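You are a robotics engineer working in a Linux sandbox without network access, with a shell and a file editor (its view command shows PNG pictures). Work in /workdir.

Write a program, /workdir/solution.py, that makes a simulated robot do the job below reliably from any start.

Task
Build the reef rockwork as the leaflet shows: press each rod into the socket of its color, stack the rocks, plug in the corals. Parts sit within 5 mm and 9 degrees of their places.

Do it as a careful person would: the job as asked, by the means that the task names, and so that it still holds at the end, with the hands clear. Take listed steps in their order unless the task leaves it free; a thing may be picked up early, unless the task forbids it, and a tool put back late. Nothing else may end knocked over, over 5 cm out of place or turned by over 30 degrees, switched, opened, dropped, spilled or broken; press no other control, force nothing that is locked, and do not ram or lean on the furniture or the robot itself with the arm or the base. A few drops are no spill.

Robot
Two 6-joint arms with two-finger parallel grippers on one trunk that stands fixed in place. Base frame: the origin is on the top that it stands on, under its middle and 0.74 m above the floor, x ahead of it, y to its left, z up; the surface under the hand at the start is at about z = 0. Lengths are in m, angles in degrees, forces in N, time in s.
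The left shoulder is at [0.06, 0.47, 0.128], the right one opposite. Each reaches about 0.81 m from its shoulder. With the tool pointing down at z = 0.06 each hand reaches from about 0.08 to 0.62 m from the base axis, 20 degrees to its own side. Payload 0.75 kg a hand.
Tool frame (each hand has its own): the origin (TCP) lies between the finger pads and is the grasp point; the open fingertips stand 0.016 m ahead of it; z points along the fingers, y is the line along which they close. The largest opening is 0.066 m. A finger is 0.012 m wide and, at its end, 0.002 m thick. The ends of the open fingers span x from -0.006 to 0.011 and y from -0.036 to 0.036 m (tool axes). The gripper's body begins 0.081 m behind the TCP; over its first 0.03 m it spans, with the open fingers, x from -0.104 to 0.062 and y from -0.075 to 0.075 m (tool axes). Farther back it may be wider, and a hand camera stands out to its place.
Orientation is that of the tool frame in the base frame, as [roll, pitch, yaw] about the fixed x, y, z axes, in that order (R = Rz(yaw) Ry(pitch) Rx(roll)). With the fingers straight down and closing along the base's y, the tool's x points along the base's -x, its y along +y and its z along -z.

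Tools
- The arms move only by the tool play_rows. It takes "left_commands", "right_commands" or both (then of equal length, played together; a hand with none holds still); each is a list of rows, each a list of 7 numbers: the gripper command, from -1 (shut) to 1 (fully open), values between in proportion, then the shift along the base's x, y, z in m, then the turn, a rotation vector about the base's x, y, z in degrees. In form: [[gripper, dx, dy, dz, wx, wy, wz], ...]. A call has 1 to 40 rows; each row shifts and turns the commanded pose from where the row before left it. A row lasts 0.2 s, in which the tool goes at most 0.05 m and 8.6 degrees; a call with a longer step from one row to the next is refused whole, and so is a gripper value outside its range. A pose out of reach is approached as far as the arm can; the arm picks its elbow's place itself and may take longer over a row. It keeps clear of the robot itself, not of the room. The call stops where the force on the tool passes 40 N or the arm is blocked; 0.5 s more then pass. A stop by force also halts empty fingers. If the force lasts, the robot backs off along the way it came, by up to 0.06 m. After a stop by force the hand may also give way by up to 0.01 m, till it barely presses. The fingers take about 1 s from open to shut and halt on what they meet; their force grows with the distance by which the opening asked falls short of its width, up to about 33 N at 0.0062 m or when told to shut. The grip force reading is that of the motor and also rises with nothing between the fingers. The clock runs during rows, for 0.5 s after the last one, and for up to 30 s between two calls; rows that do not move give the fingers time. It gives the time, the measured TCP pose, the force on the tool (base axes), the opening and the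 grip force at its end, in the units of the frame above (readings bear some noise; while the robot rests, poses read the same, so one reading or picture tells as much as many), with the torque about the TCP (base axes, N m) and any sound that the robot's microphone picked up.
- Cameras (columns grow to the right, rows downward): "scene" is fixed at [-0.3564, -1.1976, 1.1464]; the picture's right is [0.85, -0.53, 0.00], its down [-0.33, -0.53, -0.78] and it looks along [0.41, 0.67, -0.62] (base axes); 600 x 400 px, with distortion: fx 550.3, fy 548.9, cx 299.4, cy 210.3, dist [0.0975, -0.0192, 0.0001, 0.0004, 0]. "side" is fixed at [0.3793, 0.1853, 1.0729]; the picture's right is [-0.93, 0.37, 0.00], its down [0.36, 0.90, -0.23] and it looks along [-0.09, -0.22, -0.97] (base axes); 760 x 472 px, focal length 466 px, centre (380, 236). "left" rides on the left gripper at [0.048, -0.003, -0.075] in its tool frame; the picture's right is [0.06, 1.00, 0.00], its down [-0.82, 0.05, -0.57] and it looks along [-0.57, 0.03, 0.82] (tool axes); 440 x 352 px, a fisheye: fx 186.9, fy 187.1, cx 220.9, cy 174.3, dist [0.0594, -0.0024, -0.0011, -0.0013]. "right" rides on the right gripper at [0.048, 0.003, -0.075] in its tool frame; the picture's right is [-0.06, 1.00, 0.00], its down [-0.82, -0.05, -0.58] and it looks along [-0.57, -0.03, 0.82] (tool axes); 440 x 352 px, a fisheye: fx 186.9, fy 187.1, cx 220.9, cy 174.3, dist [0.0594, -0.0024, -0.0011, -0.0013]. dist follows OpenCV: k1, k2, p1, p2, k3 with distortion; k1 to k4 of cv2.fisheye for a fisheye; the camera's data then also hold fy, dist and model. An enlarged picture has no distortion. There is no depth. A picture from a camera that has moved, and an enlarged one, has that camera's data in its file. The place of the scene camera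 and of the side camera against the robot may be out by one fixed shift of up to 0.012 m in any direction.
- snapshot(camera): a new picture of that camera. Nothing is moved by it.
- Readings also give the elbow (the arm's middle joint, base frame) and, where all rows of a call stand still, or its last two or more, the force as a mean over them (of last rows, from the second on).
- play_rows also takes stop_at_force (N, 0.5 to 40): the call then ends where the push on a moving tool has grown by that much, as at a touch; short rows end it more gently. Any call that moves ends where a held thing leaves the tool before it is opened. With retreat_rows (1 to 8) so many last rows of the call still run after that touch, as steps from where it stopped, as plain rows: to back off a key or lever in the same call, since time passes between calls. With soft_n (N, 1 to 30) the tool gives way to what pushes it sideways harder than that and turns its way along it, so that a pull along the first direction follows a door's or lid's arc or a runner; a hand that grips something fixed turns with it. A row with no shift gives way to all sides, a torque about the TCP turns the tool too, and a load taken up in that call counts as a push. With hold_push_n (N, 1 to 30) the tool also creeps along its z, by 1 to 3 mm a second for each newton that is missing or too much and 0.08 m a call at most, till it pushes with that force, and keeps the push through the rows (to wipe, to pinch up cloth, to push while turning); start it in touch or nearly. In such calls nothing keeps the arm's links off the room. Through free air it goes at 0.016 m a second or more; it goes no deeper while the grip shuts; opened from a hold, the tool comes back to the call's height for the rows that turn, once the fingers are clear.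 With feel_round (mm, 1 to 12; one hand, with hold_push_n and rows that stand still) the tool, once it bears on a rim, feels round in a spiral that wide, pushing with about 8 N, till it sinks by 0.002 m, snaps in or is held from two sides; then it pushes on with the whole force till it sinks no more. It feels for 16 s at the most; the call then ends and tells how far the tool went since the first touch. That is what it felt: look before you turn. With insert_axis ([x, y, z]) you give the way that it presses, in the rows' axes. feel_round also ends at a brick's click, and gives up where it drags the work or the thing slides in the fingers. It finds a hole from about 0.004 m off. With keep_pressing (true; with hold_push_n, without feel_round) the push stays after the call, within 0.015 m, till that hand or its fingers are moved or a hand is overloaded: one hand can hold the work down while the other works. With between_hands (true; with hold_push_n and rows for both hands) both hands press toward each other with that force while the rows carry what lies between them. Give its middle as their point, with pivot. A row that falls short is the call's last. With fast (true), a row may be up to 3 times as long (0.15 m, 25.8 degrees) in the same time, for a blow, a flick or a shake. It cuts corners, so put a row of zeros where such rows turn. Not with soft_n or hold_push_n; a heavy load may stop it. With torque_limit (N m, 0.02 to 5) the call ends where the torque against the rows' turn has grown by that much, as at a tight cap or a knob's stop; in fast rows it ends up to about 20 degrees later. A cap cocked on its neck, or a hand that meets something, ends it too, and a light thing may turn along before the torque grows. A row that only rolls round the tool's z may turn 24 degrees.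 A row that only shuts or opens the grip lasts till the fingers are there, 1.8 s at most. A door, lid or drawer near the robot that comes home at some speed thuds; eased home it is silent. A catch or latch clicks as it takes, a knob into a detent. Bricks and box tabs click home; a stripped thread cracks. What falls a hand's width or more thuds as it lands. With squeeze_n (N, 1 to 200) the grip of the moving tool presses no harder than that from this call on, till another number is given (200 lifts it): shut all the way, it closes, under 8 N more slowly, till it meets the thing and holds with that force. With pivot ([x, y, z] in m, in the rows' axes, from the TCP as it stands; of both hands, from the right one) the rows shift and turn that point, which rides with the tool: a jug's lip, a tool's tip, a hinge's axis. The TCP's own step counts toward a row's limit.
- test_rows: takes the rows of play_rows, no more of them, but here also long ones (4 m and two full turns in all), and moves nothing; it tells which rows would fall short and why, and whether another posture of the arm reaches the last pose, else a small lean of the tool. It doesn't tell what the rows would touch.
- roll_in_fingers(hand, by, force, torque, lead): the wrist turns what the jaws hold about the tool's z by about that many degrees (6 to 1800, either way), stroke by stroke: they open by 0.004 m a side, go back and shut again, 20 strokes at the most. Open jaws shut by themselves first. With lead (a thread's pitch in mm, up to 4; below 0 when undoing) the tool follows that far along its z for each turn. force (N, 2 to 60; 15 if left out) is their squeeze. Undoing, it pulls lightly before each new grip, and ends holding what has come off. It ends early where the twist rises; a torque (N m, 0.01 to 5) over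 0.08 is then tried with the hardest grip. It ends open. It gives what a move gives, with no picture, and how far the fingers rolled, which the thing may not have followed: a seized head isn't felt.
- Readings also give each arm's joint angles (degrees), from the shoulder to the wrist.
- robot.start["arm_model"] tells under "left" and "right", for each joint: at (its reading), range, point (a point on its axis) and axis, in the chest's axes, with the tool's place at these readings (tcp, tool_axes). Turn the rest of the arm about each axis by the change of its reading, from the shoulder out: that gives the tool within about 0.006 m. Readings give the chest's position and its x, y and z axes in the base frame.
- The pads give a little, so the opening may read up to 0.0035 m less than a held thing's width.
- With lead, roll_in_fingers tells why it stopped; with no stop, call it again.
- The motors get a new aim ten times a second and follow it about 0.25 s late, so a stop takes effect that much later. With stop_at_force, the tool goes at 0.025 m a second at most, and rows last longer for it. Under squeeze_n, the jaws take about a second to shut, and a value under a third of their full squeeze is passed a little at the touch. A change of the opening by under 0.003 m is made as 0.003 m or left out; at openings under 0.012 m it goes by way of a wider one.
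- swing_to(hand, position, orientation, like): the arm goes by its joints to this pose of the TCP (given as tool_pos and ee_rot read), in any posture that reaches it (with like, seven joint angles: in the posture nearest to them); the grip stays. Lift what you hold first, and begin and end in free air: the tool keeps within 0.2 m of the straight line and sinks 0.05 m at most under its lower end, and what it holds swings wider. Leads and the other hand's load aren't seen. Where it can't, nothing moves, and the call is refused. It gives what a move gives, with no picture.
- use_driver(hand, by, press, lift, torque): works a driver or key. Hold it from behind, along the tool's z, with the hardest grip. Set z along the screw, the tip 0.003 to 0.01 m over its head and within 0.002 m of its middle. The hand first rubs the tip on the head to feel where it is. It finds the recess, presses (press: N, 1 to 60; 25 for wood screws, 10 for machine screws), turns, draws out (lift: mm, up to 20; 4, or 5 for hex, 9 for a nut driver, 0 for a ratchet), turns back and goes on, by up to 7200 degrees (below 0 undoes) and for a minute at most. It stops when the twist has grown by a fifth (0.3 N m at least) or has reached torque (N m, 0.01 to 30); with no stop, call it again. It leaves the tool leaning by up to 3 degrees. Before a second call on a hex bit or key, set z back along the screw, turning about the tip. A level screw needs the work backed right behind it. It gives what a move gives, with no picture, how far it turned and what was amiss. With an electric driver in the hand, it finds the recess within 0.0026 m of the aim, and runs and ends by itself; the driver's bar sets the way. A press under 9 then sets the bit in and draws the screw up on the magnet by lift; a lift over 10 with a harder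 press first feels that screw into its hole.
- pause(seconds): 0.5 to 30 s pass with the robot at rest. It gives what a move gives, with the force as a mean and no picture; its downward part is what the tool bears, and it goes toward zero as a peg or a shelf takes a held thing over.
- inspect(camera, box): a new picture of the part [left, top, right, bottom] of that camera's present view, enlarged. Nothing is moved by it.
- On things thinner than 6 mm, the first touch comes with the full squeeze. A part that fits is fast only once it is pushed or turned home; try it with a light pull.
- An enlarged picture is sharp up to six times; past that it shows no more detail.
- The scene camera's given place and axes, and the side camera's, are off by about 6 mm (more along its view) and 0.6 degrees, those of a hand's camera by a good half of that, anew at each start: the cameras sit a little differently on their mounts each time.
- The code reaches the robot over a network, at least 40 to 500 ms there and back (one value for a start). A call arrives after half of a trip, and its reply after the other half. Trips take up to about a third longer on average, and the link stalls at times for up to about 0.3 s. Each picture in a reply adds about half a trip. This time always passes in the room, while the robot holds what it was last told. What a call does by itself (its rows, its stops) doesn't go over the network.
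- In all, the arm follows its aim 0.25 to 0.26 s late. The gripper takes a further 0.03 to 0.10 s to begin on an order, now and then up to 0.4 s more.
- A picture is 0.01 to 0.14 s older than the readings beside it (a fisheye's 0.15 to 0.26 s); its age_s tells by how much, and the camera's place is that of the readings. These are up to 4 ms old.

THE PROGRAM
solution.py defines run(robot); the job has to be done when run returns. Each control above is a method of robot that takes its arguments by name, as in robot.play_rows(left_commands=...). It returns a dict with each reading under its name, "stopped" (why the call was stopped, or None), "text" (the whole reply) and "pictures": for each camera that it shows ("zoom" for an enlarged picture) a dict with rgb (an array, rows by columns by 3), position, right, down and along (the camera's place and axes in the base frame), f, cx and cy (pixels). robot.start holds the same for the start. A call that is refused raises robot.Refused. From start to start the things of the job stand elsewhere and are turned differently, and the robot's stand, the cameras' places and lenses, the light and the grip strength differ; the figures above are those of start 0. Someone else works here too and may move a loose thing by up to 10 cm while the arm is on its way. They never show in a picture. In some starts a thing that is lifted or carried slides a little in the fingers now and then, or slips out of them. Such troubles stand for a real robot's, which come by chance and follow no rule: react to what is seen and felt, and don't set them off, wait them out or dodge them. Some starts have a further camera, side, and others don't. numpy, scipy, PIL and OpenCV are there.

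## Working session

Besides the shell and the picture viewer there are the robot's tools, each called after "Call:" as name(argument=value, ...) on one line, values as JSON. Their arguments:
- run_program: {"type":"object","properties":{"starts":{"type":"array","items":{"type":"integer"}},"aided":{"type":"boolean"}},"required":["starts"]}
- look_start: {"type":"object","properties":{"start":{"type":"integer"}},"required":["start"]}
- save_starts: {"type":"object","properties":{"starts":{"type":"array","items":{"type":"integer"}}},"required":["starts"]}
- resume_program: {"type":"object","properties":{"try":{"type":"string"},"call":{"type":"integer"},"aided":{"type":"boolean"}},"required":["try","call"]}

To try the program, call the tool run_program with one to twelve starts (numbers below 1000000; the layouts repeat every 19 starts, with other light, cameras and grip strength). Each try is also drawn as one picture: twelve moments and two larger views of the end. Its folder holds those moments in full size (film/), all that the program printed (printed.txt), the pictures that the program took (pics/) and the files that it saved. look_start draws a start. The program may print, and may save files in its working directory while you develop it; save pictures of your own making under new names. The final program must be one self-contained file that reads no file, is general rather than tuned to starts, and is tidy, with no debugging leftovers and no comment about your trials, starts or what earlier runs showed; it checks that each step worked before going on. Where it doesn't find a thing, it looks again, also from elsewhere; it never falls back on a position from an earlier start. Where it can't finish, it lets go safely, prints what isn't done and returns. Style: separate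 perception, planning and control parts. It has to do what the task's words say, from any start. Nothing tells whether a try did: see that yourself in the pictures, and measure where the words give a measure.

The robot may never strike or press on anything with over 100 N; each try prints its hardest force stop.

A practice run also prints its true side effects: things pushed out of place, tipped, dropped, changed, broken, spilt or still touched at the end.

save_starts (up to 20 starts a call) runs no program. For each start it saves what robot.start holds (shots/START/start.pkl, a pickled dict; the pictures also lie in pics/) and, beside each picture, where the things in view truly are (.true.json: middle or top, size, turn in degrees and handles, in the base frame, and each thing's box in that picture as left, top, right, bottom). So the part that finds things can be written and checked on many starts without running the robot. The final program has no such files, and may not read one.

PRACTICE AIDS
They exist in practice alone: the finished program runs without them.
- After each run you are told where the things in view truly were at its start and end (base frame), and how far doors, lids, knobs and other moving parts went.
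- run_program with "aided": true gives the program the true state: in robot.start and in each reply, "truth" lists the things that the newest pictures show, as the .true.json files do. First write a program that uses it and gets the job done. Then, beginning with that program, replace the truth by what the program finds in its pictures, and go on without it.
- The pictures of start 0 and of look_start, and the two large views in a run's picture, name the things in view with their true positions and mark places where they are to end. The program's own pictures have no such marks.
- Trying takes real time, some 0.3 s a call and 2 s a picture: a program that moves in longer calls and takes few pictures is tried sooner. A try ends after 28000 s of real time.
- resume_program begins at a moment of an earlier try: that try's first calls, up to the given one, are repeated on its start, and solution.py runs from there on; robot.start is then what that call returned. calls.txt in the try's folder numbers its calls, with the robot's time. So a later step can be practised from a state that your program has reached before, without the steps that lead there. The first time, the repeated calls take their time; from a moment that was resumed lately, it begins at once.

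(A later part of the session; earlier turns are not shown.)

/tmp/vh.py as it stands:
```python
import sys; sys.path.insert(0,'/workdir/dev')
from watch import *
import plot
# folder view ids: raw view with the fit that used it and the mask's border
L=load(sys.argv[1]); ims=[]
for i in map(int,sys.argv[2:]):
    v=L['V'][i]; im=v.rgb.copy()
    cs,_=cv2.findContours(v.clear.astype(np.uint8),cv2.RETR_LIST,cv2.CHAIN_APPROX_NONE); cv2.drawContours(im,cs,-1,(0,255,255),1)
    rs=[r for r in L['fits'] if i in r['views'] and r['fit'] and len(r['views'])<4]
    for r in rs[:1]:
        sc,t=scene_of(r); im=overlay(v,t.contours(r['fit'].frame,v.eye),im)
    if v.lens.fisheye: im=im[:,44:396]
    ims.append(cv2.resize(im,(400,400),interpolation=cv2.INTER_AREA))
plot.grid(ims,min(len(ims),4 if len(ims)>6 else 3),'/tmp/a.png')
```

View /tmp/a.png

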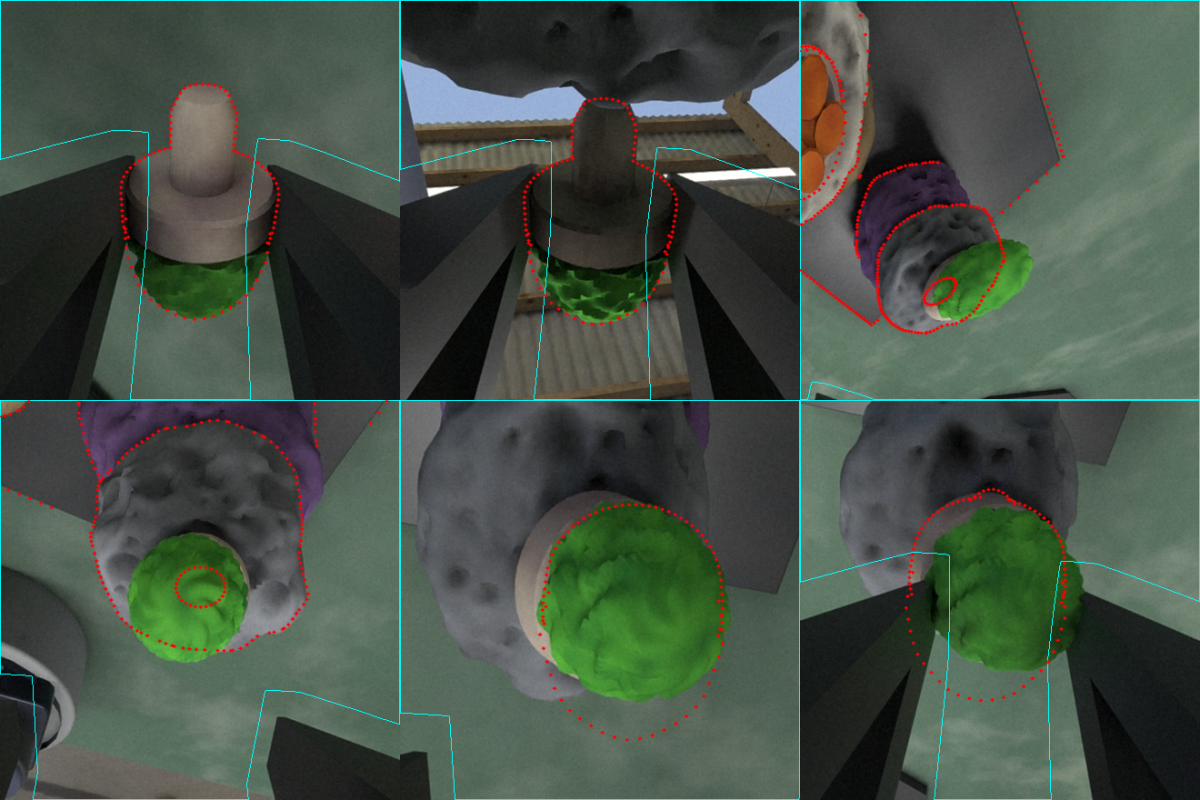

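```bash
cd /workdir && cat dev/src/28_parts.py
```

```text
# =============================================================================
# The things of the job. A thing's frame lies in the middle of its underside.
# =============================================================================

class Thing:
    """Something that stands on the table; its frame is None until it has been found."""
    placed = False

    def __init__(self, name, colour, size):
        self.name, self.colour, self.size = name, colour, np.array(size)
        self.frame = None
        self.cloud = box_corners(self.size * (-0.5, -0.5, 0.0), self.size * (0.5, 0.5, 1.0))
        self.shape = [Block(pose(UP * self.height / 2), self.size / 2)]

    @property
    def height(self):
        return self.size[2]

    @property
    def middle(self):
        return apply(self.frame, UP * self.height / 2)

    def patches(self):
        """The convex pieces by whose colours it is recognised."""
        return [(self.cloud, self.colour)]

    def contours(self, frame, eye):
        return [Contour(*hull_contour(apply(frame, self.cloud), eye, 0.004), coloured(self.colour), 0.0005)]

    def blocks(self, frame=None):
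        frame = self.frame if frame is None else frame
        return [Block(frame @ block.frame, block.half, block.radius) for block in self.shape]

    def lookalikes(self, frame):
        """Frames in which it would look much the same."""
        return []

    def postures(self):
        """The frames in which it can lie at the origin of a level top."""
        return self.turned(np.eye(3), np.pi)

    def rare_postures(self):
        """Further ones, which are only tried where those do not fit."""
        return []

    def turned(self, rotation, span=2 * np.pi):
        cloud = self.cloud @ rotation.T
        middle = np.r_[(rotation @ UP)[:2] * self.height / 2, cloud[:, 2].min()]
        step = min(rad(15), 0.012 / norm((cloud - middle)[:, :2]).max())
        return [flat_pose(0.0, 0.0, yaw) @ pose(-middle, rotation) for yaw in np.arange(0.0, span, step)]


class Plate(Thing):
    """The base plate; it is recognised together with the parts that have been put on it."""

    def __init__(self, parts):
        super().__init__("plate", "plate", PLATE_SIZE)
        self.parts = parts

    def built(self, frame):
        return [(part, frame @ inverse(self.frame) @ part.frame) for part in self.parts if part.placed]

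    def patches(self):
        rings = [(socket + lathe((RING_RADIUS, -0.001), (RING_RADIUS, 0.001)), colour) for socket, colour in zip(SOCKETS, SOCKET_X)]
        rocks = [(apply(frame, part.cloud), part.colour) for part, frame in self.built(pose()) if isinstance(part, Rock)]
        return super().patches() + rings + rocks

    def contours(self, frame, eye):
        built = self.built(frame)
        own = super().contours(frame, eye) + [ring_contour(frame, socket, colour, eye) for socket, colour in zip(SOCKETS, SOCKET_X)]
        contours = []
        for thing, found in [(self, own)] + [(part, part.contours(place, eye)) for part, place in built]:
            hiding = [block for part, place in built if part is not thing for block in part.blocks(place)]
            hiding += self.blocks(shifted(frame, -0.001 * UP)) if thing is not self else []
            contours += [contour.past(hiding, eye) for contour in found]
        return contours

    def postures(self):
        if self.frame is None:
            return self.turned(np.eye(3))
        return [flat_pose(0.0, 0.0, heading_of(self.frame[:3, 0]) + rad(turned)) for turned in range(-40, 41, 4)]


class Holder(Thing):
    """A wooden slab with three collars."""

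    def __init__(self):
        super().__init__("holder", "wood", HOLDER_SIZE)
        self.shape += [Block(pose((x, 0.0, COLLAR_TOP / 2)), (0.003, 0.003, COLLAR_TOP / 2 - 0.009), 0.009) for x in COLLAR_X]


class Leaflet(Thing):
    """A card folded like a tent, with its ridge along x."""

    def __init__(self):
        super().__init__("leaflet", "white", LEAFLET_SIZE)
        self.footprint = self.cloud * (1.0, 1.0, 0.02)
        self.cloud[self.cloud[:, 2] > 0, 1] *= 0.02
        width, depth, height = self.size
        self.shape = [Block(pose((0.0, side * depth / 4, height / 2), about(0, side * np.arctan2(depth / 2, height))),
                            (width / 2, 0.002, np.hypot(depth / 2, height) / 2), 0.005) for side in (-1, 1)]

    def patches(self):
        return [(self.footprint, self.colour)]


class Part(Thing):
    """A part of the rockwork; `seat` is its place in the plate's frame."""
    supports = ()  # the things that it goes into or onto
    depth = 0.0    # how far it slides into or onto them
    lead_in = 0.005  # over this much of that way it may still sit on a rim
    forces = (13.0, 30.0)  # the most with which it is pressed there, and farther in
    stride = 0.0   # how far it may be lowered at once when it is past the rim
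    openings = (FULL_GAP, FULL_GAP)  # the fingers' gap to come near it: as a rule, and where it is cramped
    grip = (0.0, FULL_GAP)  # the range of their gap when they hold it
    cramped = False

    def __init__(self, name, colour, size, sockets, level):
        super().__init__(name, colour, size)
        self.sockets = sockets
        self.seat = pose((np.mean([SOCKET_X[socket] for socket in sockets]), 0.0, level))

    @property
    def opening(self):
        return self.openings[self.cramped]

    def equivalents(self, frame):
        """Frames in which the part looks and serves the same."""
        return frame[None]

    def steady_postures(self):
        """The postures in which it is best put down."""
        return pose()[None]


class RoundPart(Part):
    """A part whose turn about its own axis does not matter."""

    def equivalents(self, frame):
        if np.sin(tilt_of(frame)) < 0.26:
            return frame @ pose(rotation=about(2, rad(np.arange(0, 360, 15))))
        level = unit(np.cross(UP, frame[:3, 2]))
        frame = pose(frame[:3, 3], np.c_[np.cross(level, frame[:3, 2]), level, frame[:3, 2]])
        leans = np.array([0, -10, 10, -18, 18] if self.cramped else [0])  # these let the hand lean away from a neighbour
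        return frame @ pose(rotation=about(2, rad(np.r_[leans, leans + 180])))


class Rod(RoundPart):
    openings, grip = (0.036, 0.02), (0.004, 0.014)

    def __init__(self, colour, length):
        super().__init__(colour + " rod", colour, (2 * ROD_RADIUS, 2 * ROD_RADIUS, length), [colour],
                         PLATE_SIZE[2] - SOCKET_DEPTH)
        self.cloud = lathe((ROD_RADIUS - 0.0015, 0.0), (ROD_RADIUS, 0.002),
                           (ROD_RADIUS, length - 0.002), (ROD_RADIUS - 0.0015, length))
        self.spheres = np.array([(0.0, 0.0, z, ROD_RADIUS) for z in np.linspace(ROD_RADIUS, length, 10)])
        self.shape = [Block(pose(UP * length / 2), (0.0, 0.0, length / 2 - 0.003), ROD_RADIUS)]

    def contours(self, frame, eye):
        points, normals = hull_contour(apply(frame, self.cloud), eye, 0.0005)
        # Its nearer end shows best where it is along its axis, so that is sampled more densely.
        across, distances = unit(np.cross(eye - frame[:3, 3], frame[:3, 2])), norm(points - eye)
        kept = (np.arange(len(points)) % 3 == 0) | (np.abs(normals @ across) < 0.6) & (distances < distances.mean())
        return [Contour(points[kept], normals[kept], coloured(self.colour), 0.00025)]

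    def postures(self):
        return [pose(), *self.steady_postures()]

    def steady_postures(self):
        return np.array(self.turned(about(1, np.pi / 2), np.pi))

    def equivalents(self, frame):
        frames = super().equivalents(frame)
        if tilt_of(frame) < rad(15):
            return frames
        return np.vstack([frames, frames @ pose(UP * self.height, about(0, np.pi))])


class Coral(RoundPart):
    """A stem, a disc and a crown, whose outline is given as pairs of radius and height."""
    openings, grip, lead_in, forces = (0.046, 0.034), (0.017, 0.03), 0.0017, (20.0, 28.0)

    def __init__(self, name, colour, crown, socket, rock_top):
        super().__init__(name, colour, (2 * DISC_RADIUS, 2 * DISC_RADIUS, crown[-1][1]), [socket], rock_top - DISC_BOTTOM)
        self.stem = lathe((ROD_RADIUS - 0.0015, 0.0), (ROD_RADIUS, 0.003), (ROD_RADIUS, DISC_BOTTOM))
        self.disc = lathe((DISC_RADIUS - 0.001, DISC_BOTTOM), (DISC_RADIUS, DISC_BOTTOM + 0.001),
                          (DISC_RADIUS, DISC_TOP - 0.001), (DISC_RADIUS - 0.001, DISC_TOP))
        self.crown = lathe(*crown, count=16)
        self.cloud = np.vstack([self.stem, self.disc, self.crown])
        self.spheres = np.array([(0.0, 0.0, 0.005, 0.005), (0.0, 0.0, 0.022, 0.013), (0.0, 0.0, self.height - 0.012, 0.013)])
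        middle = (DISC_BOTTOM + self.height) / 2
        self.shape = [Block(pose(UP * DISC_BOTTOM / 2), (0.0, 0.0, DISC_BOTTOM / 2 - 0.004), ROD_RADIUS),
                      Block(pose(UP * middle), (0.005, 0.005, middle - DISC_BOTTOM - 0.008), 0.008)]

    def patches(self):
        return [(self.crown, self.colour), (self.disc, "plug")]

    def contours(self, frame, eye):
        pieces = [apply(frame, piece) for piece in (self.stem, self.disc, self.crown)]
        looks = ((coloured("plug"), 0.00025, 0.001), (coloured("plug", self.colour), 0.00025, 0.001),
                 (coloured(self.colour), 0.0015, 0.002))
        contours = []
        for piece, (inside, spread, spacing) in zip(pieces, looks):
            points, normals = hull_contour(piece, eye, spacing)
            free = ~np.any([covered(points + 0.0007 * normals, other, eye) for other in pieces if other is not piece], axis=0)
            contours.append(Contour(points[free], normals[free], inside, spread))
        return contours

    def postures(self):
        return [*self.steady_postures(), *self.turned(about(1, rad(55))), self.turned(about(1, np.pi))[0]]

    def steady_postures(self):
        return np.array([pose(), *self.turned(about(1, rad(100)))])


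class Rock(Part):
    grip, forces, stride = (0.018, 0.063), (5.0, 5.0), 0.015

    def __init__(self, name, colour, size, sockets, level):
        super().__init__(name, colour, size, sockets, level)
        self.holes = np.array([(SOCKET_X[socket] - self.seat[0, 3], 0.0, self.height) for socket in sockets])
        table = np.frombuffer(bytes.fromhex(ROCK_OUTLINES[name]), np.uint8).reshape(len(ROCK_LEVELS), -1) / 200
        rings = CubicSpline(np.linspace(0, 1, table.shape[1] + 1), np.c_[table, table[:, 0]], axis=1,
                            bc_type="periodic")(np.arange(256) / 256)
        levels = np.linspace(0.0, 1.0, 21)
        radii = np.array([np.interp(levels, ROCK_LEVELS, column) for column in rings.T]).T
        surface = (radii[..., None] * circle(0.5, count=256) + levels[:, None, None] * UP) * self.size
        self.surface, self.cloud = surface.reshape(-1, 3), surface[::4, ::8].reshape(-1, 3)
        radius = min(self.size[1:]) / 2
        self.spheres = np.array([(x, y, self.height / 2, radius)
                                 for x in np.linspace(-1, 1, 7) * (self.size[0] / 2 - radius)
                                 for y in np.array([-1, 1]) * (self.size[1] / 2 - radius)])
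        self.shape = [Block(pose(UP * self.height / 2), self.size / 2 - 0.014, 0.014)]

    def contours(self, frame, eye):
        frame = frame @ pose(-ROCK_BEVEL * UP)
        surface = apply(frame, self.surface)
        contours = [Contour(*loop_contour(surface[outermost(surface, eye, 110)], eye), coloured(self.colour), 0.0004)]
        facing = unit(eye - frame[:3, 3]) @ frame[:3, 2]
        for hole in self.holes if abs(facing) > 0.6 else ():
            contours.append(Contour(*rim_contour(frame, hole * (1, 1, facing > 0), HOLE_RADIUS, eye), dark, 0.0004, 0.004))
        return contours

    def equivalents(self, frame):
        return frame @ pose(rotation=about(2, np.pi * np.arange(len(self.holes))))  # the arch is alike at both ends

    def lookalikes(self, frame):
        middle = UP * self.height / 2
        return [frame @ pose(middle, about(axis, np.pi)) @ pose(-middle) for axis in range(3)]

    def postures(self):
        return self.turned(np.eye(3)) + self.turned(about(0, np.pi))

    def rare_postures(self):
        frames = [frame for angle in range(0, 360, 30) for frame in self.turned(about(0, np.pi / 2) @ about(2, rad(angle)))]
        return [frame for frame in frames if frame[2, 3] < 0.042]

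    def steady_postures(self):
        return np.array(self.turned(np.eye(3)))


def leaflet_parts():
    """The parts in the leaflet's order, each with the height at which it comes to sit."""
    top = dict.fromkeys(SOCKET_X, PLATE_SIZE[2])
    parts = [Rod("orange", 0.1), Rod("yellow", 0.068), Rod("green", 0.082)]
    for name, colour, size, sockets in (
            ("white rock", "white", (0.089, 0.058, 0.042), ["orange"]),
            ("beige rock", "beige", (0.076, 0.056, 0.042), ["yellow"]),
            ("purple rock", "purple", (0.075, 0.053, 0.05), ["green"]),
            ("long arch rock", "white", (0.168, 0.05, 0.03), ["orange", "yellow"]),
            ("pink rock", "pink", (0.067, 0.048, 0.032), ["orange"]),
            ("grey rock", "grey", (0.06, 0.049, 0.036), ["green"])):
        parts.append(Rock(name, colour, size, sockets, top[sockets[0]]))
        top.update({socket: top[socket] + size[2] for socket in sockets})
    for name, colour, crown, socket in (
            ("teal staghorn coral", "teal", ((0.005, DISC_TOP), (0.011, 0.042), (0.004, 0.055)), "orange"),
            ("orange polyp coral", "orange", ((0.0085, DISC_TOP), (0.013, 0.0345), (0.01, 0.038)), "yellow"),
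            ("green brain coral", "green",
             ((0.0128, DISC_TOP), (0.013, 0.028), (0.0112, 0.035), (0.007, 0.0408), (0.002, 0.043)), "green")):
        parts.append(Coral(name, colour, crown, socket, top[socket]))
    return parts


class Scene:
    """What is known about where everything is."""

    def __init__(self):
        self.parts = leaflet_parts()
        self.plate, self.holders, self.leaflet = Plate(self.parts), [Holder(), Holder()], Leaflet()
        rods, rocks = {}, {}
        for part in self.parts:
            if isinstance(part, Rod):
                part.supports, part.depth, rods[part.colour] = [self.plate], SOCKET_DEPTH, part
            elif isinstance(part, Rock):
                part.supports = [rods[socket] for socket in part.sockets]
                part.depth = max(rod.seat[2, 3] + rod.height for rod in part.supports) - part.seat[2, 3]
                rocks.update(dict.fromkeys(part.sockets, part))
            else:
                part.supports, part.depth = [rocks[part.sockets[0]]], DISC_BOTTOM

    @property
    def things(self):
        """Everything, the larger things before the smaller ones of like colours."""
        return [self.plate, self.leaflet, *self.holders, *sorted(self.parts, key=lambda part: -part.size.max())]

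    def known(self, without=()):
        return [thing for thing in self.things if thing.frame is not None and thing not in without]

    def blocks(self, without=()):
        return [block for thing in self.known(without) for block in thing.blocks()]

    def hiding(self, thing):
        """The blocks that may hide a thing."""
        return self.blocks([thing, *(part for part in self.parts if part.placed and thing is self.plate)])

    def ground(self, points):
        """The height of what a part would stand on at these points."""
        heights = np.zeros(points.shape[:-1])
        for thing in [self.plate, *self.holders]:
            if thing.frame is not None:
                inside = np.all(np.abs(apply(inverse(thing.frame), points)[..., :2]) < thing.size[:2] / 2, axis=-1)
                heights[inside] = thing.height
        return heights

    def resting(self, thing):
        """A thing's frame, set level on its ground if it stands about upright."""
        x, y, z = thing.frame[:3, 3]
        ground = self.ground(thing.frame[None, :3, 3])[0] if isinstance(thing, Part) else 0.0
        if isinstance(thing, Part) and (thing.placed or tilt_of(thing.frame) > rad(8) or abs(z - ground) > 0.008):
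            return thing.frame
        return flat_pose(x, y, heading_of(thing.frame[:3, 0]), ground)

    def entries(self, part):
        """The mouths of the holes, or the tops of the rods, at which a part goes in or on."""
        if isinstance(part, Rock):
            return np.array([apply(rod.frame, UP * rod.height) for rod in part.supports])
        support, nominal = part.supports[0], part.seat[:3, 3] + UP * part.depth
        if support is self.plate:
            return apply(support.frame, [nominal])
        return apply(nearest(support.equivalents(support.frame), self.plate.frame), [nominal - support.seat[:3, 3]])

    def goal(self, part):
        """Where a part is to end, going by where its supports are."""
        return flat_pose(*self.entries(part).mean(axis=0)[:2], heading_of(self.plate.frame[:3, 0]), part.seat[2, 3])

    def ready(self, thing):
        """Whether it is a part whose supports are in place."""
        return isinstance(thing, Part) and all(support is self.plate or support.placed for support in thing.supports)

    def top(self):
        """The height of what has been built."""
        return max([self.plate.height] + [part.frame[2, 3] + part.height for part in self.parts if part.placed])

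    def offset(self, part):
        """How far a part is from its goal: sideways, upward, and by what angle."""
        goal = self.goal(part)
        frame = nearest(part.equivalents(part.frame), goal)
        step = difference(goal, frame)
        return norm(step[:2]), step[2], tilt_of(frame) if isinstance(part, RoundPart) else norm(step[3:])

    def engaged(self, part):
        """Whether a part has entered its hole or been threaded on its rods."""
        sideways, upward, _ = self.offset(part)
        return sideways < 0.006 and -0.006 < upward < part.depth - 0.003 and tilt_of(part.frame) < rad(15)

    def seated(self, part):
        sideways, upward, angle = self.offset(part)
        return sideways < 0.0045 and -0.004 < upward < (0.003 if isinstance(part, Rock) else 0.002) and angle < rad(5)

    def move(self, thing, frame):
        """Takes a new pose of a thing; the plate carries what has been built."""
        for part in self.parts:
            if thing is self.plate and part.placed:
                part.frame = frame @ inverse(thing.frame) @ part.frame
        thing.frame = frame
```

```bash
cd /workdir && cat dev/src/60_grasps.py
```

```text
# =============================================================================
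# Planning: grasps, and who carries a part where
# =============================================================================

PAD = np.array([0.002, 0.0, 0.008])  # the point between the fingers that bears on a part
BACK_OUT = 0.05  # how far a hand draws back from a rock that it has handed over
CLEAR_ABOVE = 0.014  # how far a part or the fingers are kept over what they are about to meet


def pad_grasp(point, heading, pitch, roll=0.0):
    rotation = hand_rotation(heading, rad(pitch), rad(roll))
    return pose(np.asarray(point) - rotation @ PAD, rotation)


def overhang(pitch):
    """How far the fingers' ends reach below the pad's point."""
    return 0.008 * np.cos(rad(pitch)) + (0.0075 if pitch > 0 else -0.005) * np.sin(rad(pitch))


def span_between_fingers(points, margin=0.0):
    """The range along the closing line of those points in the tool frame that the fingers would meet."""
    x, y, back = points[..., 0], points[..., 1], 0.016 - points[..., 2]
    met = y[(back > -margin) & (x > -0.001 - 0.35 * back - margin) & (x < 0.009 + 0.2 * back + margin)]
    return np.array([met.min(), met.max()])


def taper(rock, grasp):
    """How steeply a rock widens next to the fingers; where it does, they squeeze it out."""
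    points = apply(inverse(grasp), rock.surface)
    return (np.ptp(span_between_fingers(points, 0.005)) - np.ptp(span_between_fingers(points))) / 0.01


def sidestepped(rock, grasp, sides, up=UP):
    """Grasps like this one in which the finger on a side comes down close to the rock, if it holds; and their costs."""
    descent = np.vstack([rock.cloud - height * up for height in np.arange(0.0, 0.04, 0.005)])
    span = span_between_fingers(apply(inverse(grasp), descent), 0.002)
    spare, slope = (FULL_GAP - np.ptp(span)) / 2 - 0.003, taper(rock, grasp)
    return [(grasp @ pose((0.0, span.mean() - side * np.clip(spare, 0.0, 0.008), 0.0)), 10 * slope + abs(side))
            for side in sides if spare > -0.0005 and slope < 0.35]


def beside_plate(rock, grasp, up=UP):
    """Grasps like this one, and their costs, also for a rock that lies close to the plate's edge."""
    ends = apply(grasp, [(-0.003, 0.0, 0.016), (0.009, 0.0, 0.016)]) @ up
    lack = max(PLATE_SIZE[2] + 0.003 + (rock.cloud @ up).min() - ends.min(), 0.0)
    return [(variant, cost + 200 * rise) for rise in {0.0, lack}
            for variant, cost in sidestepped(rock, shifted(grasp, rise * up), (-1, 0, 1), up)]


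def tight_grasps(rock):
    """Grasps near one end of a rock, which keep the hand away from one of its sides, and their costs."""
    found = []
    for end, side, way, share, twist, pitch, roll in itertools.product(
            (-1, 1), (-1, 1), (-1, 1), (0.08, 0.18, 0.28), (0, 15), (15, 30, 45, 58), (0, 7, 14, 21)):
        grasp = pad_grasp((end * share * rock.size[0], 0.0, 0.55 * rock.height),
                          np.pi * (end == way) - end * side * rad(twist), way * pitch, -end * way * side * roll)
        found += [(variant, cost + 5 * share + pitch / 60 + twist / 20 + roll / 14)
                  for variant, cost in sidestepped(rock, grasp, [side * np.sign(grasp[1, 1])])]
    return found


@lru_cache
def grasps_of(part, cramped):
    """Tool poses in the part's frame, and their costs; `cramped` adds those for a rock in a tight place."""
    pitches = (-55, -47, -40, -33, -20, 0, 10, 20, 30, 38, 45, 52, 60, 68)
    if isinstance(part, Rod):
        # The shallow grasps take a lying rod without the fingers meeting the table.
        found = [(pad_grasp((0, 0, part.height - 0.022), 0.0, pitch), abs(pitch - 18) / 40) for pitch in pitches]
        found += [(pad_grasp((way * (0.004 - overhang(pitch - 90 * way)), 0, part.height - 0.026), 0.0, pitch),
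                   2 + abs(pitch - 18) / 40) for way in (-1, 1) for pitch in pitches if way * pitch > 30]
    elif isinstance(part, Coral):
        found = [(pad_grasp((0, 0, DISC_BOTTOM + 0.0032 + overhang(pitch)), 0.0, pitch), abs(pitch - 24) / 40)
                 for pitch in pitches]
        # These take a coral that lies or stands on its crown, to lay it down where there is room to take it anew.
        found += [(pad_grasp((0, 0, DISC_TOP - 0.003), 0.0, way * pitch), 4.0) for way in (-1, 1) for pitch in (85, 100, 115, 128, 140, 150)]
    else:
        found = [(pad_grasp((0, 0, part.height / 2), heading, pitch, roll), abs(pitch - 5) / 40 + abs(roll) / 8)
                 for heading in (0.0, np.pi) for pitch in (-25, -12, 0, 10, 20, 30, 40) for roll in (-8, 0, 8)]
        if cramped:
            found += [(variant, cost + more) for grasp, cost in found for variant, more in beside_plate(part, grasp)]
            found += tight_grasps(part)
    return np.array([grasp for grasp, _ in found]), np.array([cost for _, cost in found])


def shared_grasps(rock, rotations, ways):
    """Grasps in a rock's frame that leave room for the other hand's fingers: toward one end, or aslant.

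    Each way gives a share of the usual offset toward that end, and a twist in degrees.
    """
    offset = max(0.011, 0.13 * rock.size[0])
    return np.array([pose((end * share * offset, 0.0, 0.52 * rock.height) - rotation @ PAD, rotation)
                     for share, twist in ways for end in (-1, 1) for rotation in about(2, end * rad(twist)) @ rotations])


def fallen_grasps(rock):
    """Grasps from above a rock that lies on its side or upside down, and their costs."""
    on_side = abs(rock.frame[2, 1]) > abs(rock.frame[2, 2])
    across, ways = heading_of(rock.frame[:3, 1 + on_side]), [(1.35, 0)] if on_side else [(1.0, 0), (0.0, 28)]
    hands = [hand_rotation(across + side * np.pi / 2, rad(pitch)) for side in (-1, 1) for pitch in range(-45, 61, 15)]
    found = [variant for grasp in shared_grasps(rock, rock.frame[:3, :3].T @ hands, ways)
             for variant in beside_plate(rock, grasp, rock.frame[2, :3])]
    return np.array([grasp for grasp, _ in found]).reshape(-1, 4, 4), np.array([cost for _, cost in found])


def approach_height(part, frame, grasp):
    """How far over a grasp the hand has to be for its fingers to clear the part."""
    return max(apply(frame, part.cloud)[:, 2].max() - apply(frame @ grasp, PAD)[2] + 0.01 + CLEAR_ABOVE, 0.04)


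@dataclass
class Carry:
    """One arm takes a part from one frame to another: its seat, a stop on the table, or a place in the air."""
    side: str
    grasp: np.ndarray
    source: np.ndarray
    target: np.ndarray
    final: bool
    relay: object = None  # the carry with which the other arm takes it out of the air


class Planner:
    """Plans with the scene as it is known, and with the idle arm at rest."""

    def __init__(self, scene, models, accepts):
        """accepts(side, joints, opening) tells whether the robot would go to a posture."""
        self.scene, self.models, self.accepts = scene, {model.side: model for model in models}, accepts
        self.shunned = {side: [] for side in self.models}  # postures that have failed, and how much that counts
        self.refused = {side: [] for side in self.models}  # the arm's clearances from itself that were too small

    def other(self, side):
        return next(model for model in self.models.values() if model.side != side)

    def space(self, side, part, touched=(), other_arm=None):
        other_arm = other_arm or arm_blocks(self.other(side), polar_posture(self.other(side), *REST))
        blocks = trunk_blocks(self.models.values()) + other_arm
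        return Space(self.models[side], blocks + self.scene.blocks([part, *touched]), part.opening, None,
                     [block for thing in touched for block in thing.blocks()])

    def rate_grasps(self, space, frames, grasps, rise):
        """For each grasp, the best of the part's frames and its merit.

        The hand must be able to go straight up from there by `rise`; where it cannot, the merit is -inf.
        """
        tools = (frames[None] @ grasps[:, None]).reshape(-1, 4, 4)
        postures = np.array([space.model.solve(shifted(tools, height * UP)) for height in np.linspace(0.0, rise, 4)])
        slack = np.minimum(space.model.slack(postures).min(axis=0), rad(20))
        clear = np.where((slack > 0) & (np.ptp(postures, axis=0).max(axis=-1) < rad(60)), 0.015, -1.0)
        own = np.full(len(tools), 0.004)
        for q in postures:
            live = clear > 0.001
            if live.any():
                clear[live] = np.minimum(clear[live], space.clearance(q[live]))
                own[live] = np.minimum(own[live], space.own_clearance(q[live]))
        merit = 2 * np.sqrt(np.abs(clear) / 0.015) + slack / rad(20) + own / 0.008 - np.abs(postures[0]) @ (0, 0, 0, 0.3, 0, 0.1)
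        merit -= 2.0 * (own[:, None] < np.add(self.refused[space.model.side], 0.002)).sum(axis=1)
        for q, weight in self.shunned[space.model.side]:
            merit[np.abs(postures[0] - q).max(axis=1) < rad(4)] -= weight
        merit = np.where((clear > 0.001) & (own > -0.022), merit, -np.inf).reshape(len(grasps), -1)
        return frames[merit.argmax(axis=1)], merit.max(axis=1)

    def at_source(self, side, part, grasps, frames=None):
        frames = part.equivalents(part.frame) if frames is None else frames
        rise = max(approach_height(part, part.frame, grasps[0]), 0.05)
        touched = [part, *part.supports] if part.placed and isinstance(part, Coral) else [part]
        return self.rate_grasps(self.space(side, part, touched), frames, grasps, rise)

    def at_seat(self, side, part, grasps):
        space = self.space(side, part, part.supports if isinstance(part, Coral) else ())
        return self.rate_grasps(space, part.equivalents(self.scene.goal(part)), grasps, max(part.depth + CLEAR_ABOVE, 0.045))

    def stops(self, part, postures, near):
        """Frames in which the part can be put on a free piece of table, the nearest first."""
        spots = np.stack(np.meshgrid(np.arange(0.08, 0.52, 0.025), np.arange(-0.45, 0.46, 0.025), [0.01]), -1).reshape(-1, 3)
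        blocks = self.scene.blocks([part]) + trunk_blocks(self.models.values())
        room = np.min([block.distance(spots) for block in blocks], axis=0)
        postures = np.array(postures)[::len(postures) // 16 + 1]
        points = apply(postures, part.spheres[:, :3])
        for spot in spots[np.argsort(norm(spots - near) - 2 * np.minimum(room, 0.07))] * (1, 1, 0):
            gaps = np.array([block.distance(points + spot) - part.spheres[:, 3] for block in blocks])
            free = gaps.min(axis=(0, 2)) > 0.018
            if free.any():
                yield shifted(postures[free], spot)

    def at_stop(self, side, part, frames, grasps):
        """For each of a stop's frames, and for each grasp: the equivalent frame to use and its merit."""
        space = self.space(side, part)
        return zip(*(self.rate_grasps(space, part.equivalents(frame), grasps, 0.055) for frame in frames))

    def shun(self, carry, weight=0.7):
        for frame in (carry.source, carry.target):
            self.shunned[carry.side].append((self.models[carry.side].solve(frame @ carry.grasp), weight))

    def carry(self, part, rather=None):
        """The next carry that brings a part to its seat or to where it can be taken anew, or None."""
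        for attempt in range(20):
            part.cramped = attempt > 0
            fallen = isinstance(part, Rock) and tilt_of(part.frame) > rad(50)
            carry = self.righting(part) if fallen else self.best_carry(part, rather, *grasps_of(part, part.cramped))
            if carry is not None:
                space = self.space(carry.side, part)
                q = space.model.solve(carry.source @ carry.grasp)
                own = space.own_clearance(q)[0]
                if own > 0.008 or self.accepts(carry.side, q, part.opening):
                    return carry
                self.shunned[carry.side].append((q, np.inf))
                self.refused[carry.side].append(own)
            elif attempt > 0:
                break
        self.shunned = {side: [] for side in self.models}
        return None

    def best_carry(self, part, rather, grasps, costs):
        takes = {side: self.at_source(side, part, grasps) for side in self.models}
        puts = {side: self.at_seat(side, part, grasps) for side in self.models}
        merits = {side: takes[side][1] + puts[side][1] - costs for side in self.models}
        side = max(merits, key=lambda each: merits[each].max() + (each == rather))
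        best = np.argmax(merits[side])
        if np.isfinite(merits[side][best]):
            return Carry(side, grasps[best], takes[side][0][best], puts[side][0][best], True)
        giver = max(takes, key=lambda each: (takes[each][1] - costs).max())
        taker = max(puts, key=lambda each: (puts[each][1] - costs).max())
        first, second = (np.argsort(costs - rating[1])[:min(np.isfinite(rating[1]).sum(), 30)]
                         for rating in (takes[giver], puts[taker]))
        if not len(first) or not len(second):
            return None
        middle = (self.models[giver].shoulder + self.models[taker].shoulder) / 2 * (1, 1, 0) + (0.2, 0.0, 0.0)
        options = []
        for frames in itertools.islice(self.stops(part, part.steady_postures(), middle), 150):
            targets, giving = self.at_stop(giver, part, frames, grasps[first])
            giving = np.array(giving) + (takes[giver][1] - costs)[first]
            usable = np.flatnonzero(np.isfinite(giving.max(axis=1)))
            if len(usable):
                taking = np.array(list(self.at_stop(taker, part, frames[usable], grasps[second]))[1])
                taking = (taking + (puts[taker][1] - costs)[second]).max(axis=1)
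                for index, merit in zip(usable[np.isfinite(taking)], taking[np.isfinite(taking)]):
                    best = np.argmax(giving[index])
                    options.append((merit + giving[index, best], Carry(
                        giver, grasps[first[best]], takes[giver][0][first[best]], targets[index][best], False)))
            if len(options) > 12:
                break
        return max(options, key=lambda option: option[0])[1] if options else None

    def righting(self, rock):
        """A carry that takes a fallen rock and holds it out to the other arm the right way up, or None."""
        grasps, costs = fallen_grasps(rock)
        takes = [(merit, side, grasp) for side in self.models if len(grasps)
                 for grasp, merit in zip(grasps, self.at_source(side, rock, grasps, rock.frame[None])[1] - costs)]
        takes = sorted((take for take in takes if np.isfinite(take[0])), key=lambda take: -take[0])
        for lean in rad([0, 15, 30, 45, 60, 75]):
            options = [(merit + worth, Carry(side, grasp, rock.frame, relay.source, False, relay))
                       for merit, side, grasp in takes[:40] for way in {-lean, lean}
                       for worth, relay in self.relays(side, rock, grasp, way)]
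            if options:
                return max(options, key=lambda option: option[0])[1]
        for _, side, grasp in takes[:3]:  # it is first taken, as it lies, to where there is more room
            stop = self.nearest_stop(side, rock, grasp, self.models[side].shoulder * (5, 0.5, 0), rock.turned(rock.frame[:3, :3]))
            if stop is not None:
                return Carry(side, grasp, rock.frame, stop, False)
        return None

    def relays(self, side, rock, giving, lean):
        """Ways, with their merits, for the other arm to take a rock that this one holds out at a lean."""
        giver, taker = self.models[side], self.other(side)
        span = span_between_fingers(apply(inverse(giving), rock.surface))
        giving, pitches = giving @ pose((0.0, span.mean(), 0.0)), np.tile([-25, -10, 5, 20, 35], 2)
        grasps = shared_grasps(rock, hand_rotation(np.repeat([0.0, np.pi], 5), rad(pitches)), [(0.65, 0), (1.0, 0), (0.0, 28)])
        costs = np.abs(np.resize(pitches, len(grasps)) - 5) / 40 + [10 * taper(rock, grasp) for grasp in grasps]
        usable = [np.ptp(span_between_fingers(apply(inverse(grasp), rock.cloud), 0.005)) < FULL_GAP - 0.006 for grasp in grasps]
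        grasps, costs = grasps[usable], costs[usable]
        places = np.array(list(itertools.product(np.arange(0.2, 0.45, 0.06), np.arange(-0.24, 0.25, 0.08), (0.16, 0.22))))
        frames = pose(places[:, None], about(2, rad(np.arange(0, 360, 20))) @ about(1, lean)).reshape(-1, 4, 4)
        slack = np.min([giver.slack(giver.solve(frames @ giving @ pose(-back * UP))) for back in (0.0, BACK_OUT)], axis=0)
        frames, slack = frames[slack > rad(5)], slack[slack > rad(5)]
        postures = giver.solve(frames @ giving)
        slack = np.minimum(slack, taker.slack(taker.solve(shifted(frames[:, None] @ grasps, 0.03 * UP))).max(axis=1))
        slack[self.space(side, rock).clearance(postures) < 0.03] = -1.0
        for index in np.argsort(-slack)[:min(np.sum(slack > rad(5)), 3)]:
            space = self.space(taker.side, rock, (), arm_blocks(giver, postures[index], np.ptp(span)))
            merits = self.rate_grasps(space, frames[index, None], grasps, 0.06)[1] - costs
            if np.isfinite(merits.max()):
                yield (merits.max() + min(slack[index] / rad(20), 1.0),
                       Carry(taker.side, grasps[np.argmax(merits)], frames[index], frames[index], False))

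    def press(self, rod):
        """How to set the ends of the shut fingers on top of a rod, or None."""
        pitches = np.array([0, 10, 20, 30, 40])
        rotations = hand_rotation(0.0, rad(pitches))
        ends = np.array([(0.007 if pitch else 0.0025, 0.0, 0.016) for pitch in pitches])
        grasps = pose(UP * rod.height - np.einsum("nij,nj->ni", rotations, ends), rotations)
        ratings = {side: self.at_source(side, rod, grasps) for side in self.models}
        side = max(ratings, key=lambda each: (ratings[each][1] - pitches / 15).max())
        frames, merits = ratings[side]
        best = np.argmax(merits - pitches / 15)
        return Carry(side, grasps[best], frames[best], frames[best], True) if np.isfinite(merits[best]) else None

    def nearest_stop(self, side, part, grasp, near, postures):
        """A frame on the table for a part in one of the postures, with room for the hand that holds it."""
        options = []
        for frames in itertools.islice(self.stops(part, postures, near), 80):
            options += [(merits[0], targets[0]) for targets, merits in zip(*self.at_stop(side, part, frames, grasp[None]))
                        if np.isfinite(merits[0])]
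            if len(options) > 12:
                break
        return max(options, key=lambda option: option[0])[1] if options else None
```

```bash
cd /workdir && grep -n "CHAOS\|PRINT\|moved" runs/041_start1046/trace.txt | cut -c1-150 | head -30; cat /tmp/tp.py; echo; cat dev/plot.py
```

```text
63: 173  327 CHAOS drop green rod from [263.7   6.1  86.3]
64: 177  331 CHAOS lands [0.222, 0.064, 0.018] 57.0 109
65: 177  331 PRINT green rod: dropped on purpose
108: 317  561 PRINT beige rock: stopped in row 15 (right hand): the held thing left the tool
124: 388  718 CHAOS drop beige rock from [183.   88.2  83.8]
125: 392  723 CHAOS lands [0.21, 0.055, 0.031] 12.0 149
126: 392  723 PRINT beige rock: dropped on purpose
215: 650 1177 CHAOS drop grey rock from [465.9 191.6 248. ]
217: 654 1182 CHAOS lands [0.467, 0.104, 0.018] 87.0 0
218: 654 1182 PRINT grey rock: dropped on purpose
226: 696 1258 PRINT grey rock: no arm can take it
232: 703 1277 PRINT grey rock: no arm can take it
238: 710 1292 PRINT grey rock: no arm can take it
244: 717 1307 PRINT grey rock: no arm can take it
250: 724 1323 PRINT grey rock: no arm can take it
256: 731 1338 PRINT grey rock: no arm can take it
262: 738 1354 PRINT grey rock: no arm can take it
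268: 745 1372 PRINT grey rock: no arm can take it
274: 752 1389 PRINT grey rock: no arm can take it
280: 759 1406 PRINT grey rock: no arm can take it
286: 766 1422 PRINT grey rock: no arm can take it
292: 773 1438 PRINT grey rock: no arm can take it
298: 780 1453 PRINT grey rock: no arm can take it
304: 787 1468 PRINT grey rock: no arm can take it
310: 794 1484 PRINT grey rock: no arm can take it
311: 797 1492 PRINT Stopped: the grey rock could not be put in
312: 800 1499 PRINT Not done: grey rock, teal staghorn coral, orange polyp coral, green brain coral.
import sys; sys.path.insert(0,'/workdir/dev')
from tplan import *
def ang(T):
    R=T[:3,:3]; roll=np.degrees(np.arcsin(R[2,1])); pitch=np.degrees(np.arctan2(-R[2,0],-R[2,2])); return 'p%.0f r%.0f'%(pitch,roll)
def desc(P,p,c):
    if c is None: return 'NONE'
    o='%s %s %s -> %s tilt %.0f %s'%(c.side,np.round((apply(c.grasp,PAD)-UP*p.height/2)*1e3),ang(c.source@c.grasp),ang(c.target@c.grasp),np.degrees(tilt_of(c.target)),np.round(c.target[:3,3],2))
    if c.relay:
        r=c.relay; qa=P.models[c.side].solve(c.target@c.grasp); qb=P.models[r.side].solve(r.source@r.grasp)
        o+=' | qA %s B %s rel %s clear %.0f'%(np.degrees(qa).round().astype(int),ang(r.source@r.grasp),ang(r.grasp),1e3*P.space(r.side,p,(),arm_blocks(P.models[c.side],qa,p.size[1])).clearance(qb)[0])
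    return o
if __name__=='__main__':
 for n in map(int,sys.argv[1:]):
  for name in ('white rock','beige','purple','long','pink','grey','teal','orange p','green b'):
    for roll in (180,90):
        s,sc=layout(n); models=[ArmModel(s,k) for k in ('left','right')]
        P=Planner(sc,models,lambda *a:True)
        for p in sc.parts:
            if p.name.startswith(name): break
            p.frame=sc.goal(p); p.placed=True
        p.frame=shifted(p.turned(about(2,heading_of(p.frame[:3,0]))@about(0,rad(roll)))[0],p.middle*(1,1,0))
        t=time.time(); c=P.carry(p)
        print(n,name,roll,'%.0fs'%(time.time()-t),desc(P,p,c),flush=True)

import cv2,numpy as np
COL=[(255,0,0),(0,0,255),(0,150,0),(200,0,200),(0,150,200),(0,0,0)]
def plot(series,w=800,h=220,title='',scatter=False):
    im=np.full((h,w,3),255,np.uint8)
    series=[(np.arange(len(s)),np.asarray(s)) if not isinstance(s,tuple) else s for s in series]
    xs=np.concatenate([s[0] for s in series]); ys=np.concatenate([s[1] for s in series])
    x0,x1,y0,y1=xs.min(),xs.max(),ys.min(),ys.max()
    f=lambda x,y:np.c_[45+(x-x0)/(x1-x0+1e-12)*(w-55),h-12-(y-y0)/(y1-y0+1e-12)*(h-30)].astype(np.int32)
    for y in np.linspace(y0,y1,5):
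        p=f(np.array([x0]),np.array([y]))[0]; cv2.line(im,(45,int(p[1])),(w,int(p[1])),(220,220,220)); cv2.putText(im,'%.3g'%y,(0,int(p[1])+4),0,.38,(0,0,0))
    for c,(x,y) in zip(COL*3,series):
        p=f(np.asarray(x),np.asarray(y))
        if not scatter: cv2.polylines(im,[p],False,c,1,cv2.LINE_AA)
        for q in p: cv2.circle(im,tuple(int(v) for v in q),2,c,-1)
    cv2.putText(im,title+'  x %.3g..%.3g'%(x0,x1),(60,12),0,.45,(0,0,0)); return im
def grid(ims,cols,path):
    ims=list(ims)
    while len(ims)%cols: ims.append(ims[0]*0)
    cv2.imwrite(path,np.vstack([np.hstack(ims[i:i+cols]) for i in range(0,len(ims),cols)])[...,::-1])
```

```bash
cd /workdir && awk '$1>=225 && $1<=345' runs/041_start1055/trace.txt | cut -c1-170
```

```text
 249  468 locate white rock a0.61 s0.90 n397 err [ 3.4 -8.8  2.3] tilt 64/29 yaw 180 11s 
 249  468  built white rock a0.13 s0.31 n628 d [-5.   1.4 10.5] err [-216.1  -72.    20.5] tilt 1/29 yaw -30 [72, 73, 74, 75, 76, 77, 78, 79, 80, 81, 82, 83, 84, 85, 86, 
 249  468  carry left pitch 45 roll 64 STOP [260. -80.] 3s
 255  502  track white rock a0.44 s0.84 n208 d [ 2.4  0.8 -4.5] err [ 3.3 -8.9  1.7] tilt 51/29 yaw 178 [88, 89]
 255  502 locate white rock a0.78 s0.88 n243 err [ 4.6 -6.5 -0.4] tilt 29/29 yaw -1 1s [88, 89]
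 255  502  track long arch rock a0.92 s0.31 n104 d [ 0.3  0.1 -0.3] err [ 4.3 -6.6 -0.3] tilt 0/0 yaw -0 [88, 89]
 255  502  carry left pitch -0 roll 8  0s
 257  507  close a0.86 s0.89 n123 d [0.2 0.2 0.6] err [ 4.9 -6.1  0.2] tilt 29/29 yaw 0 90
 261  514  settle [ 0.4  0.6 -0.9]
 264  520 !! stopped in row 4 (left hand): the held thing left the tool; the commanded pose is now the measured one ['stopped in row 4 (left hand): the held thing left th
 265  520 PRINT white rock: it slipped out of the fingers
 269  528 == white rock real 662
 302  580 locate white rock a0.61 s0.69 n325 err [ 6.7 -5.4 -3.8] tilt 19/80 yaw 1 13s 
 302  580  built white rock a0.06 s0.36 n736 d [-3.   0.4 -0. ] err [-219.8  -76.2   12. ] tilt 0/80 yaw -30 [92, 93, 94, 95, 96, 97, 98, 99, 100, 101, 102, 103, 104, 105
 302  580  carry left pitch -45 roll -5  2s
 308  609  track white rock a0.38 s0.76 n209 d [-1.4 -3.2 -0.5] err [ 4.9 -4.6 -4.6] tilt 22/80 yaw 5 [108, 109]
 308  609 locate white rock a0.72 s0.77 n192 err [ 3.7 -6.3  1.3] tilt 82/80 yaw 0 4s [108, 109]
 308  609  track long arch rock a0.90 s0.91 n302 d [0.6 0.1 0.5] err [ 4.5 -6.7  0.5] tilt 0/0 yaw -1 [108, 109]
 308  609  carry None 0s
 308  609 PRINT white rock: no arm can take it
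 311  620 == white rock real 762
 311  620  carry None 0s
 315  627  track white rock a0.78 s0.80 n199 d [-0.2  0.1  0. ] err [ 3.6 -6.3  1.5] tilt 82/80 yaw 1 [110, 111]
 315  627  track long arch rock a0.94 s0.88 n293 d [ 0.  -0.2  0.6] err [ 4.5 -6.9  0.6] tilt 0/0 yaw -1 [110, 111]
 315  627  carry None 0s
 315  627 PRINT white rock: no arm can take it
 318  634 == white rock real 775
 318  634  carry None 0s
 322  638  track white rock a0.81 s0.75 n165 d [-0.3  0.2  0.4] err [ 3.1 -6.   1.5] tilt 83/80 yaw 0 [112, 113]
 322  638  track long arch rock a0.91 s0.48 n160 d [-0.4  0.4  0.4] err [ 4.1 -6.5  0.4] tilt 0/0 yaw -1 [112, 113]
 322  638  carry left pitch 45 roll -83 STOP [200.   0.] 0s
 324  646  close a0.50 s0.92 n101 d [ 1.7 -2.8 -0.1] err [ 4.9 -8.9  1.7] tilt 82/80 yaw 0 114
 324  646 PRINT white rock: it has moved
 327  652 == white rock real 792
 327  652  carry left pitch 45 roll -83 STOP [200.   0.] 0s
 331  662  track white rock a0.65 s0.74 n163 d [ 0.2 -0.6 -2.2] err [ 3.2 -6.2  0.2] tilt 80/80 yaw -1 [115, 116]
 331  662  track long arch rock a0.95 s0.55 n184 d [-0.1  0.4  0.4] err [ 4.4 -6.4  0.4] tilt 0/0 yaw -1 [115, 116]
 331  662  carry None 0s
 331  662 PRINT white rock: no arm can take it
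 334  669 == white rock real 806
 334  669  carry None 0s
 338  678  track white rock a0.71 s0.79 n197 d [0.3 0.3 0.2] err [ 3.5 -5.8  0.7] tilt 80/80 yaw -1 [117, 118]
 338  678  track long arch rock a0.91 s0.24 n81 d [ 0.3 -0.5  1.1] err [ 4.6 -6.9  1.1] tilt 0/0 yaw -1 [117, 118]
 338  678  carry None 0s
 338  678 PRINT white rock: no arm can take it
 341  685 == white rock real 821
 341  685  carry None 0s
 345  690  track white rock a0.58 s0.83 n205 d [-0.3  0.1  0.7] err [ 3.4 -6.1  1.1] tilt 81/80 yaw 0 [119, 120]
 345  690 locate white rock a0.63 s0.80 n175 err [ 3.4 -6.2  0.4] tilt 82/80 yaw -0 3s [119, 120]
 345  690  track long arch rock a0.94 s0.25 n84 d [-0.  -0.6 -0.4] err [ 4.4 -7.  -0.4] tilt 0/0 yaw -0 [119, 120]
 345  690  carry None 0s
 345  690 PRINT white rock: no arm can take it
```

```bash
cd /workdir && python3 /tmp/vh.py 041_start1055 88 90 108 110 114 117 && cp /tmp/a.png /tmp/b.png && sed -n 219,226p runs/041_start1046/trace.txt | cut -c1-150; ls runs/041_start1046/film | head -20
```

```text
 657 1188 == grey rock real 1384
 690 1235 locate grey rock a0.64 s0.68 n373 err [ 3.9 -1.7 -2.2] tilt 9/0 yaw -172 8s 
 690 1235  built grey rock a0.09 s0.28 n548 d [-0.2 -4.2 -4.2] err [-211.9 -124.3   63.8] tilt 1/0 yaw 145 [190, 191, 192, 193, 194, 195, 196, 197, 19
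 690 1235  carry None 2s
 696 1258  track grey rock a0.54 s0.95 n261 d [-1.3  0.6  1.8] err [ 2.7 -0.5 -0.3] tilt 9/0 yaw 178 [206, 207]
 696 1258  track plate a0.81 s0.28 n311 d [0.1 0.3 0. ] err [-1.1  0.2  0. ] tilt 0/0 yaw -0 [206, 207]
 696 1258  carry None 2s
 696 1258 PRINT grey rock: no arm can take it
00_0s.png
01_47s.png
02_88s.png
03_186s.png
04_262s.png
05_396s.png
06_544s.png
07_762s.png
08_906s.png
09_1116s.png
10_1250s.png
11_1499s.png
```

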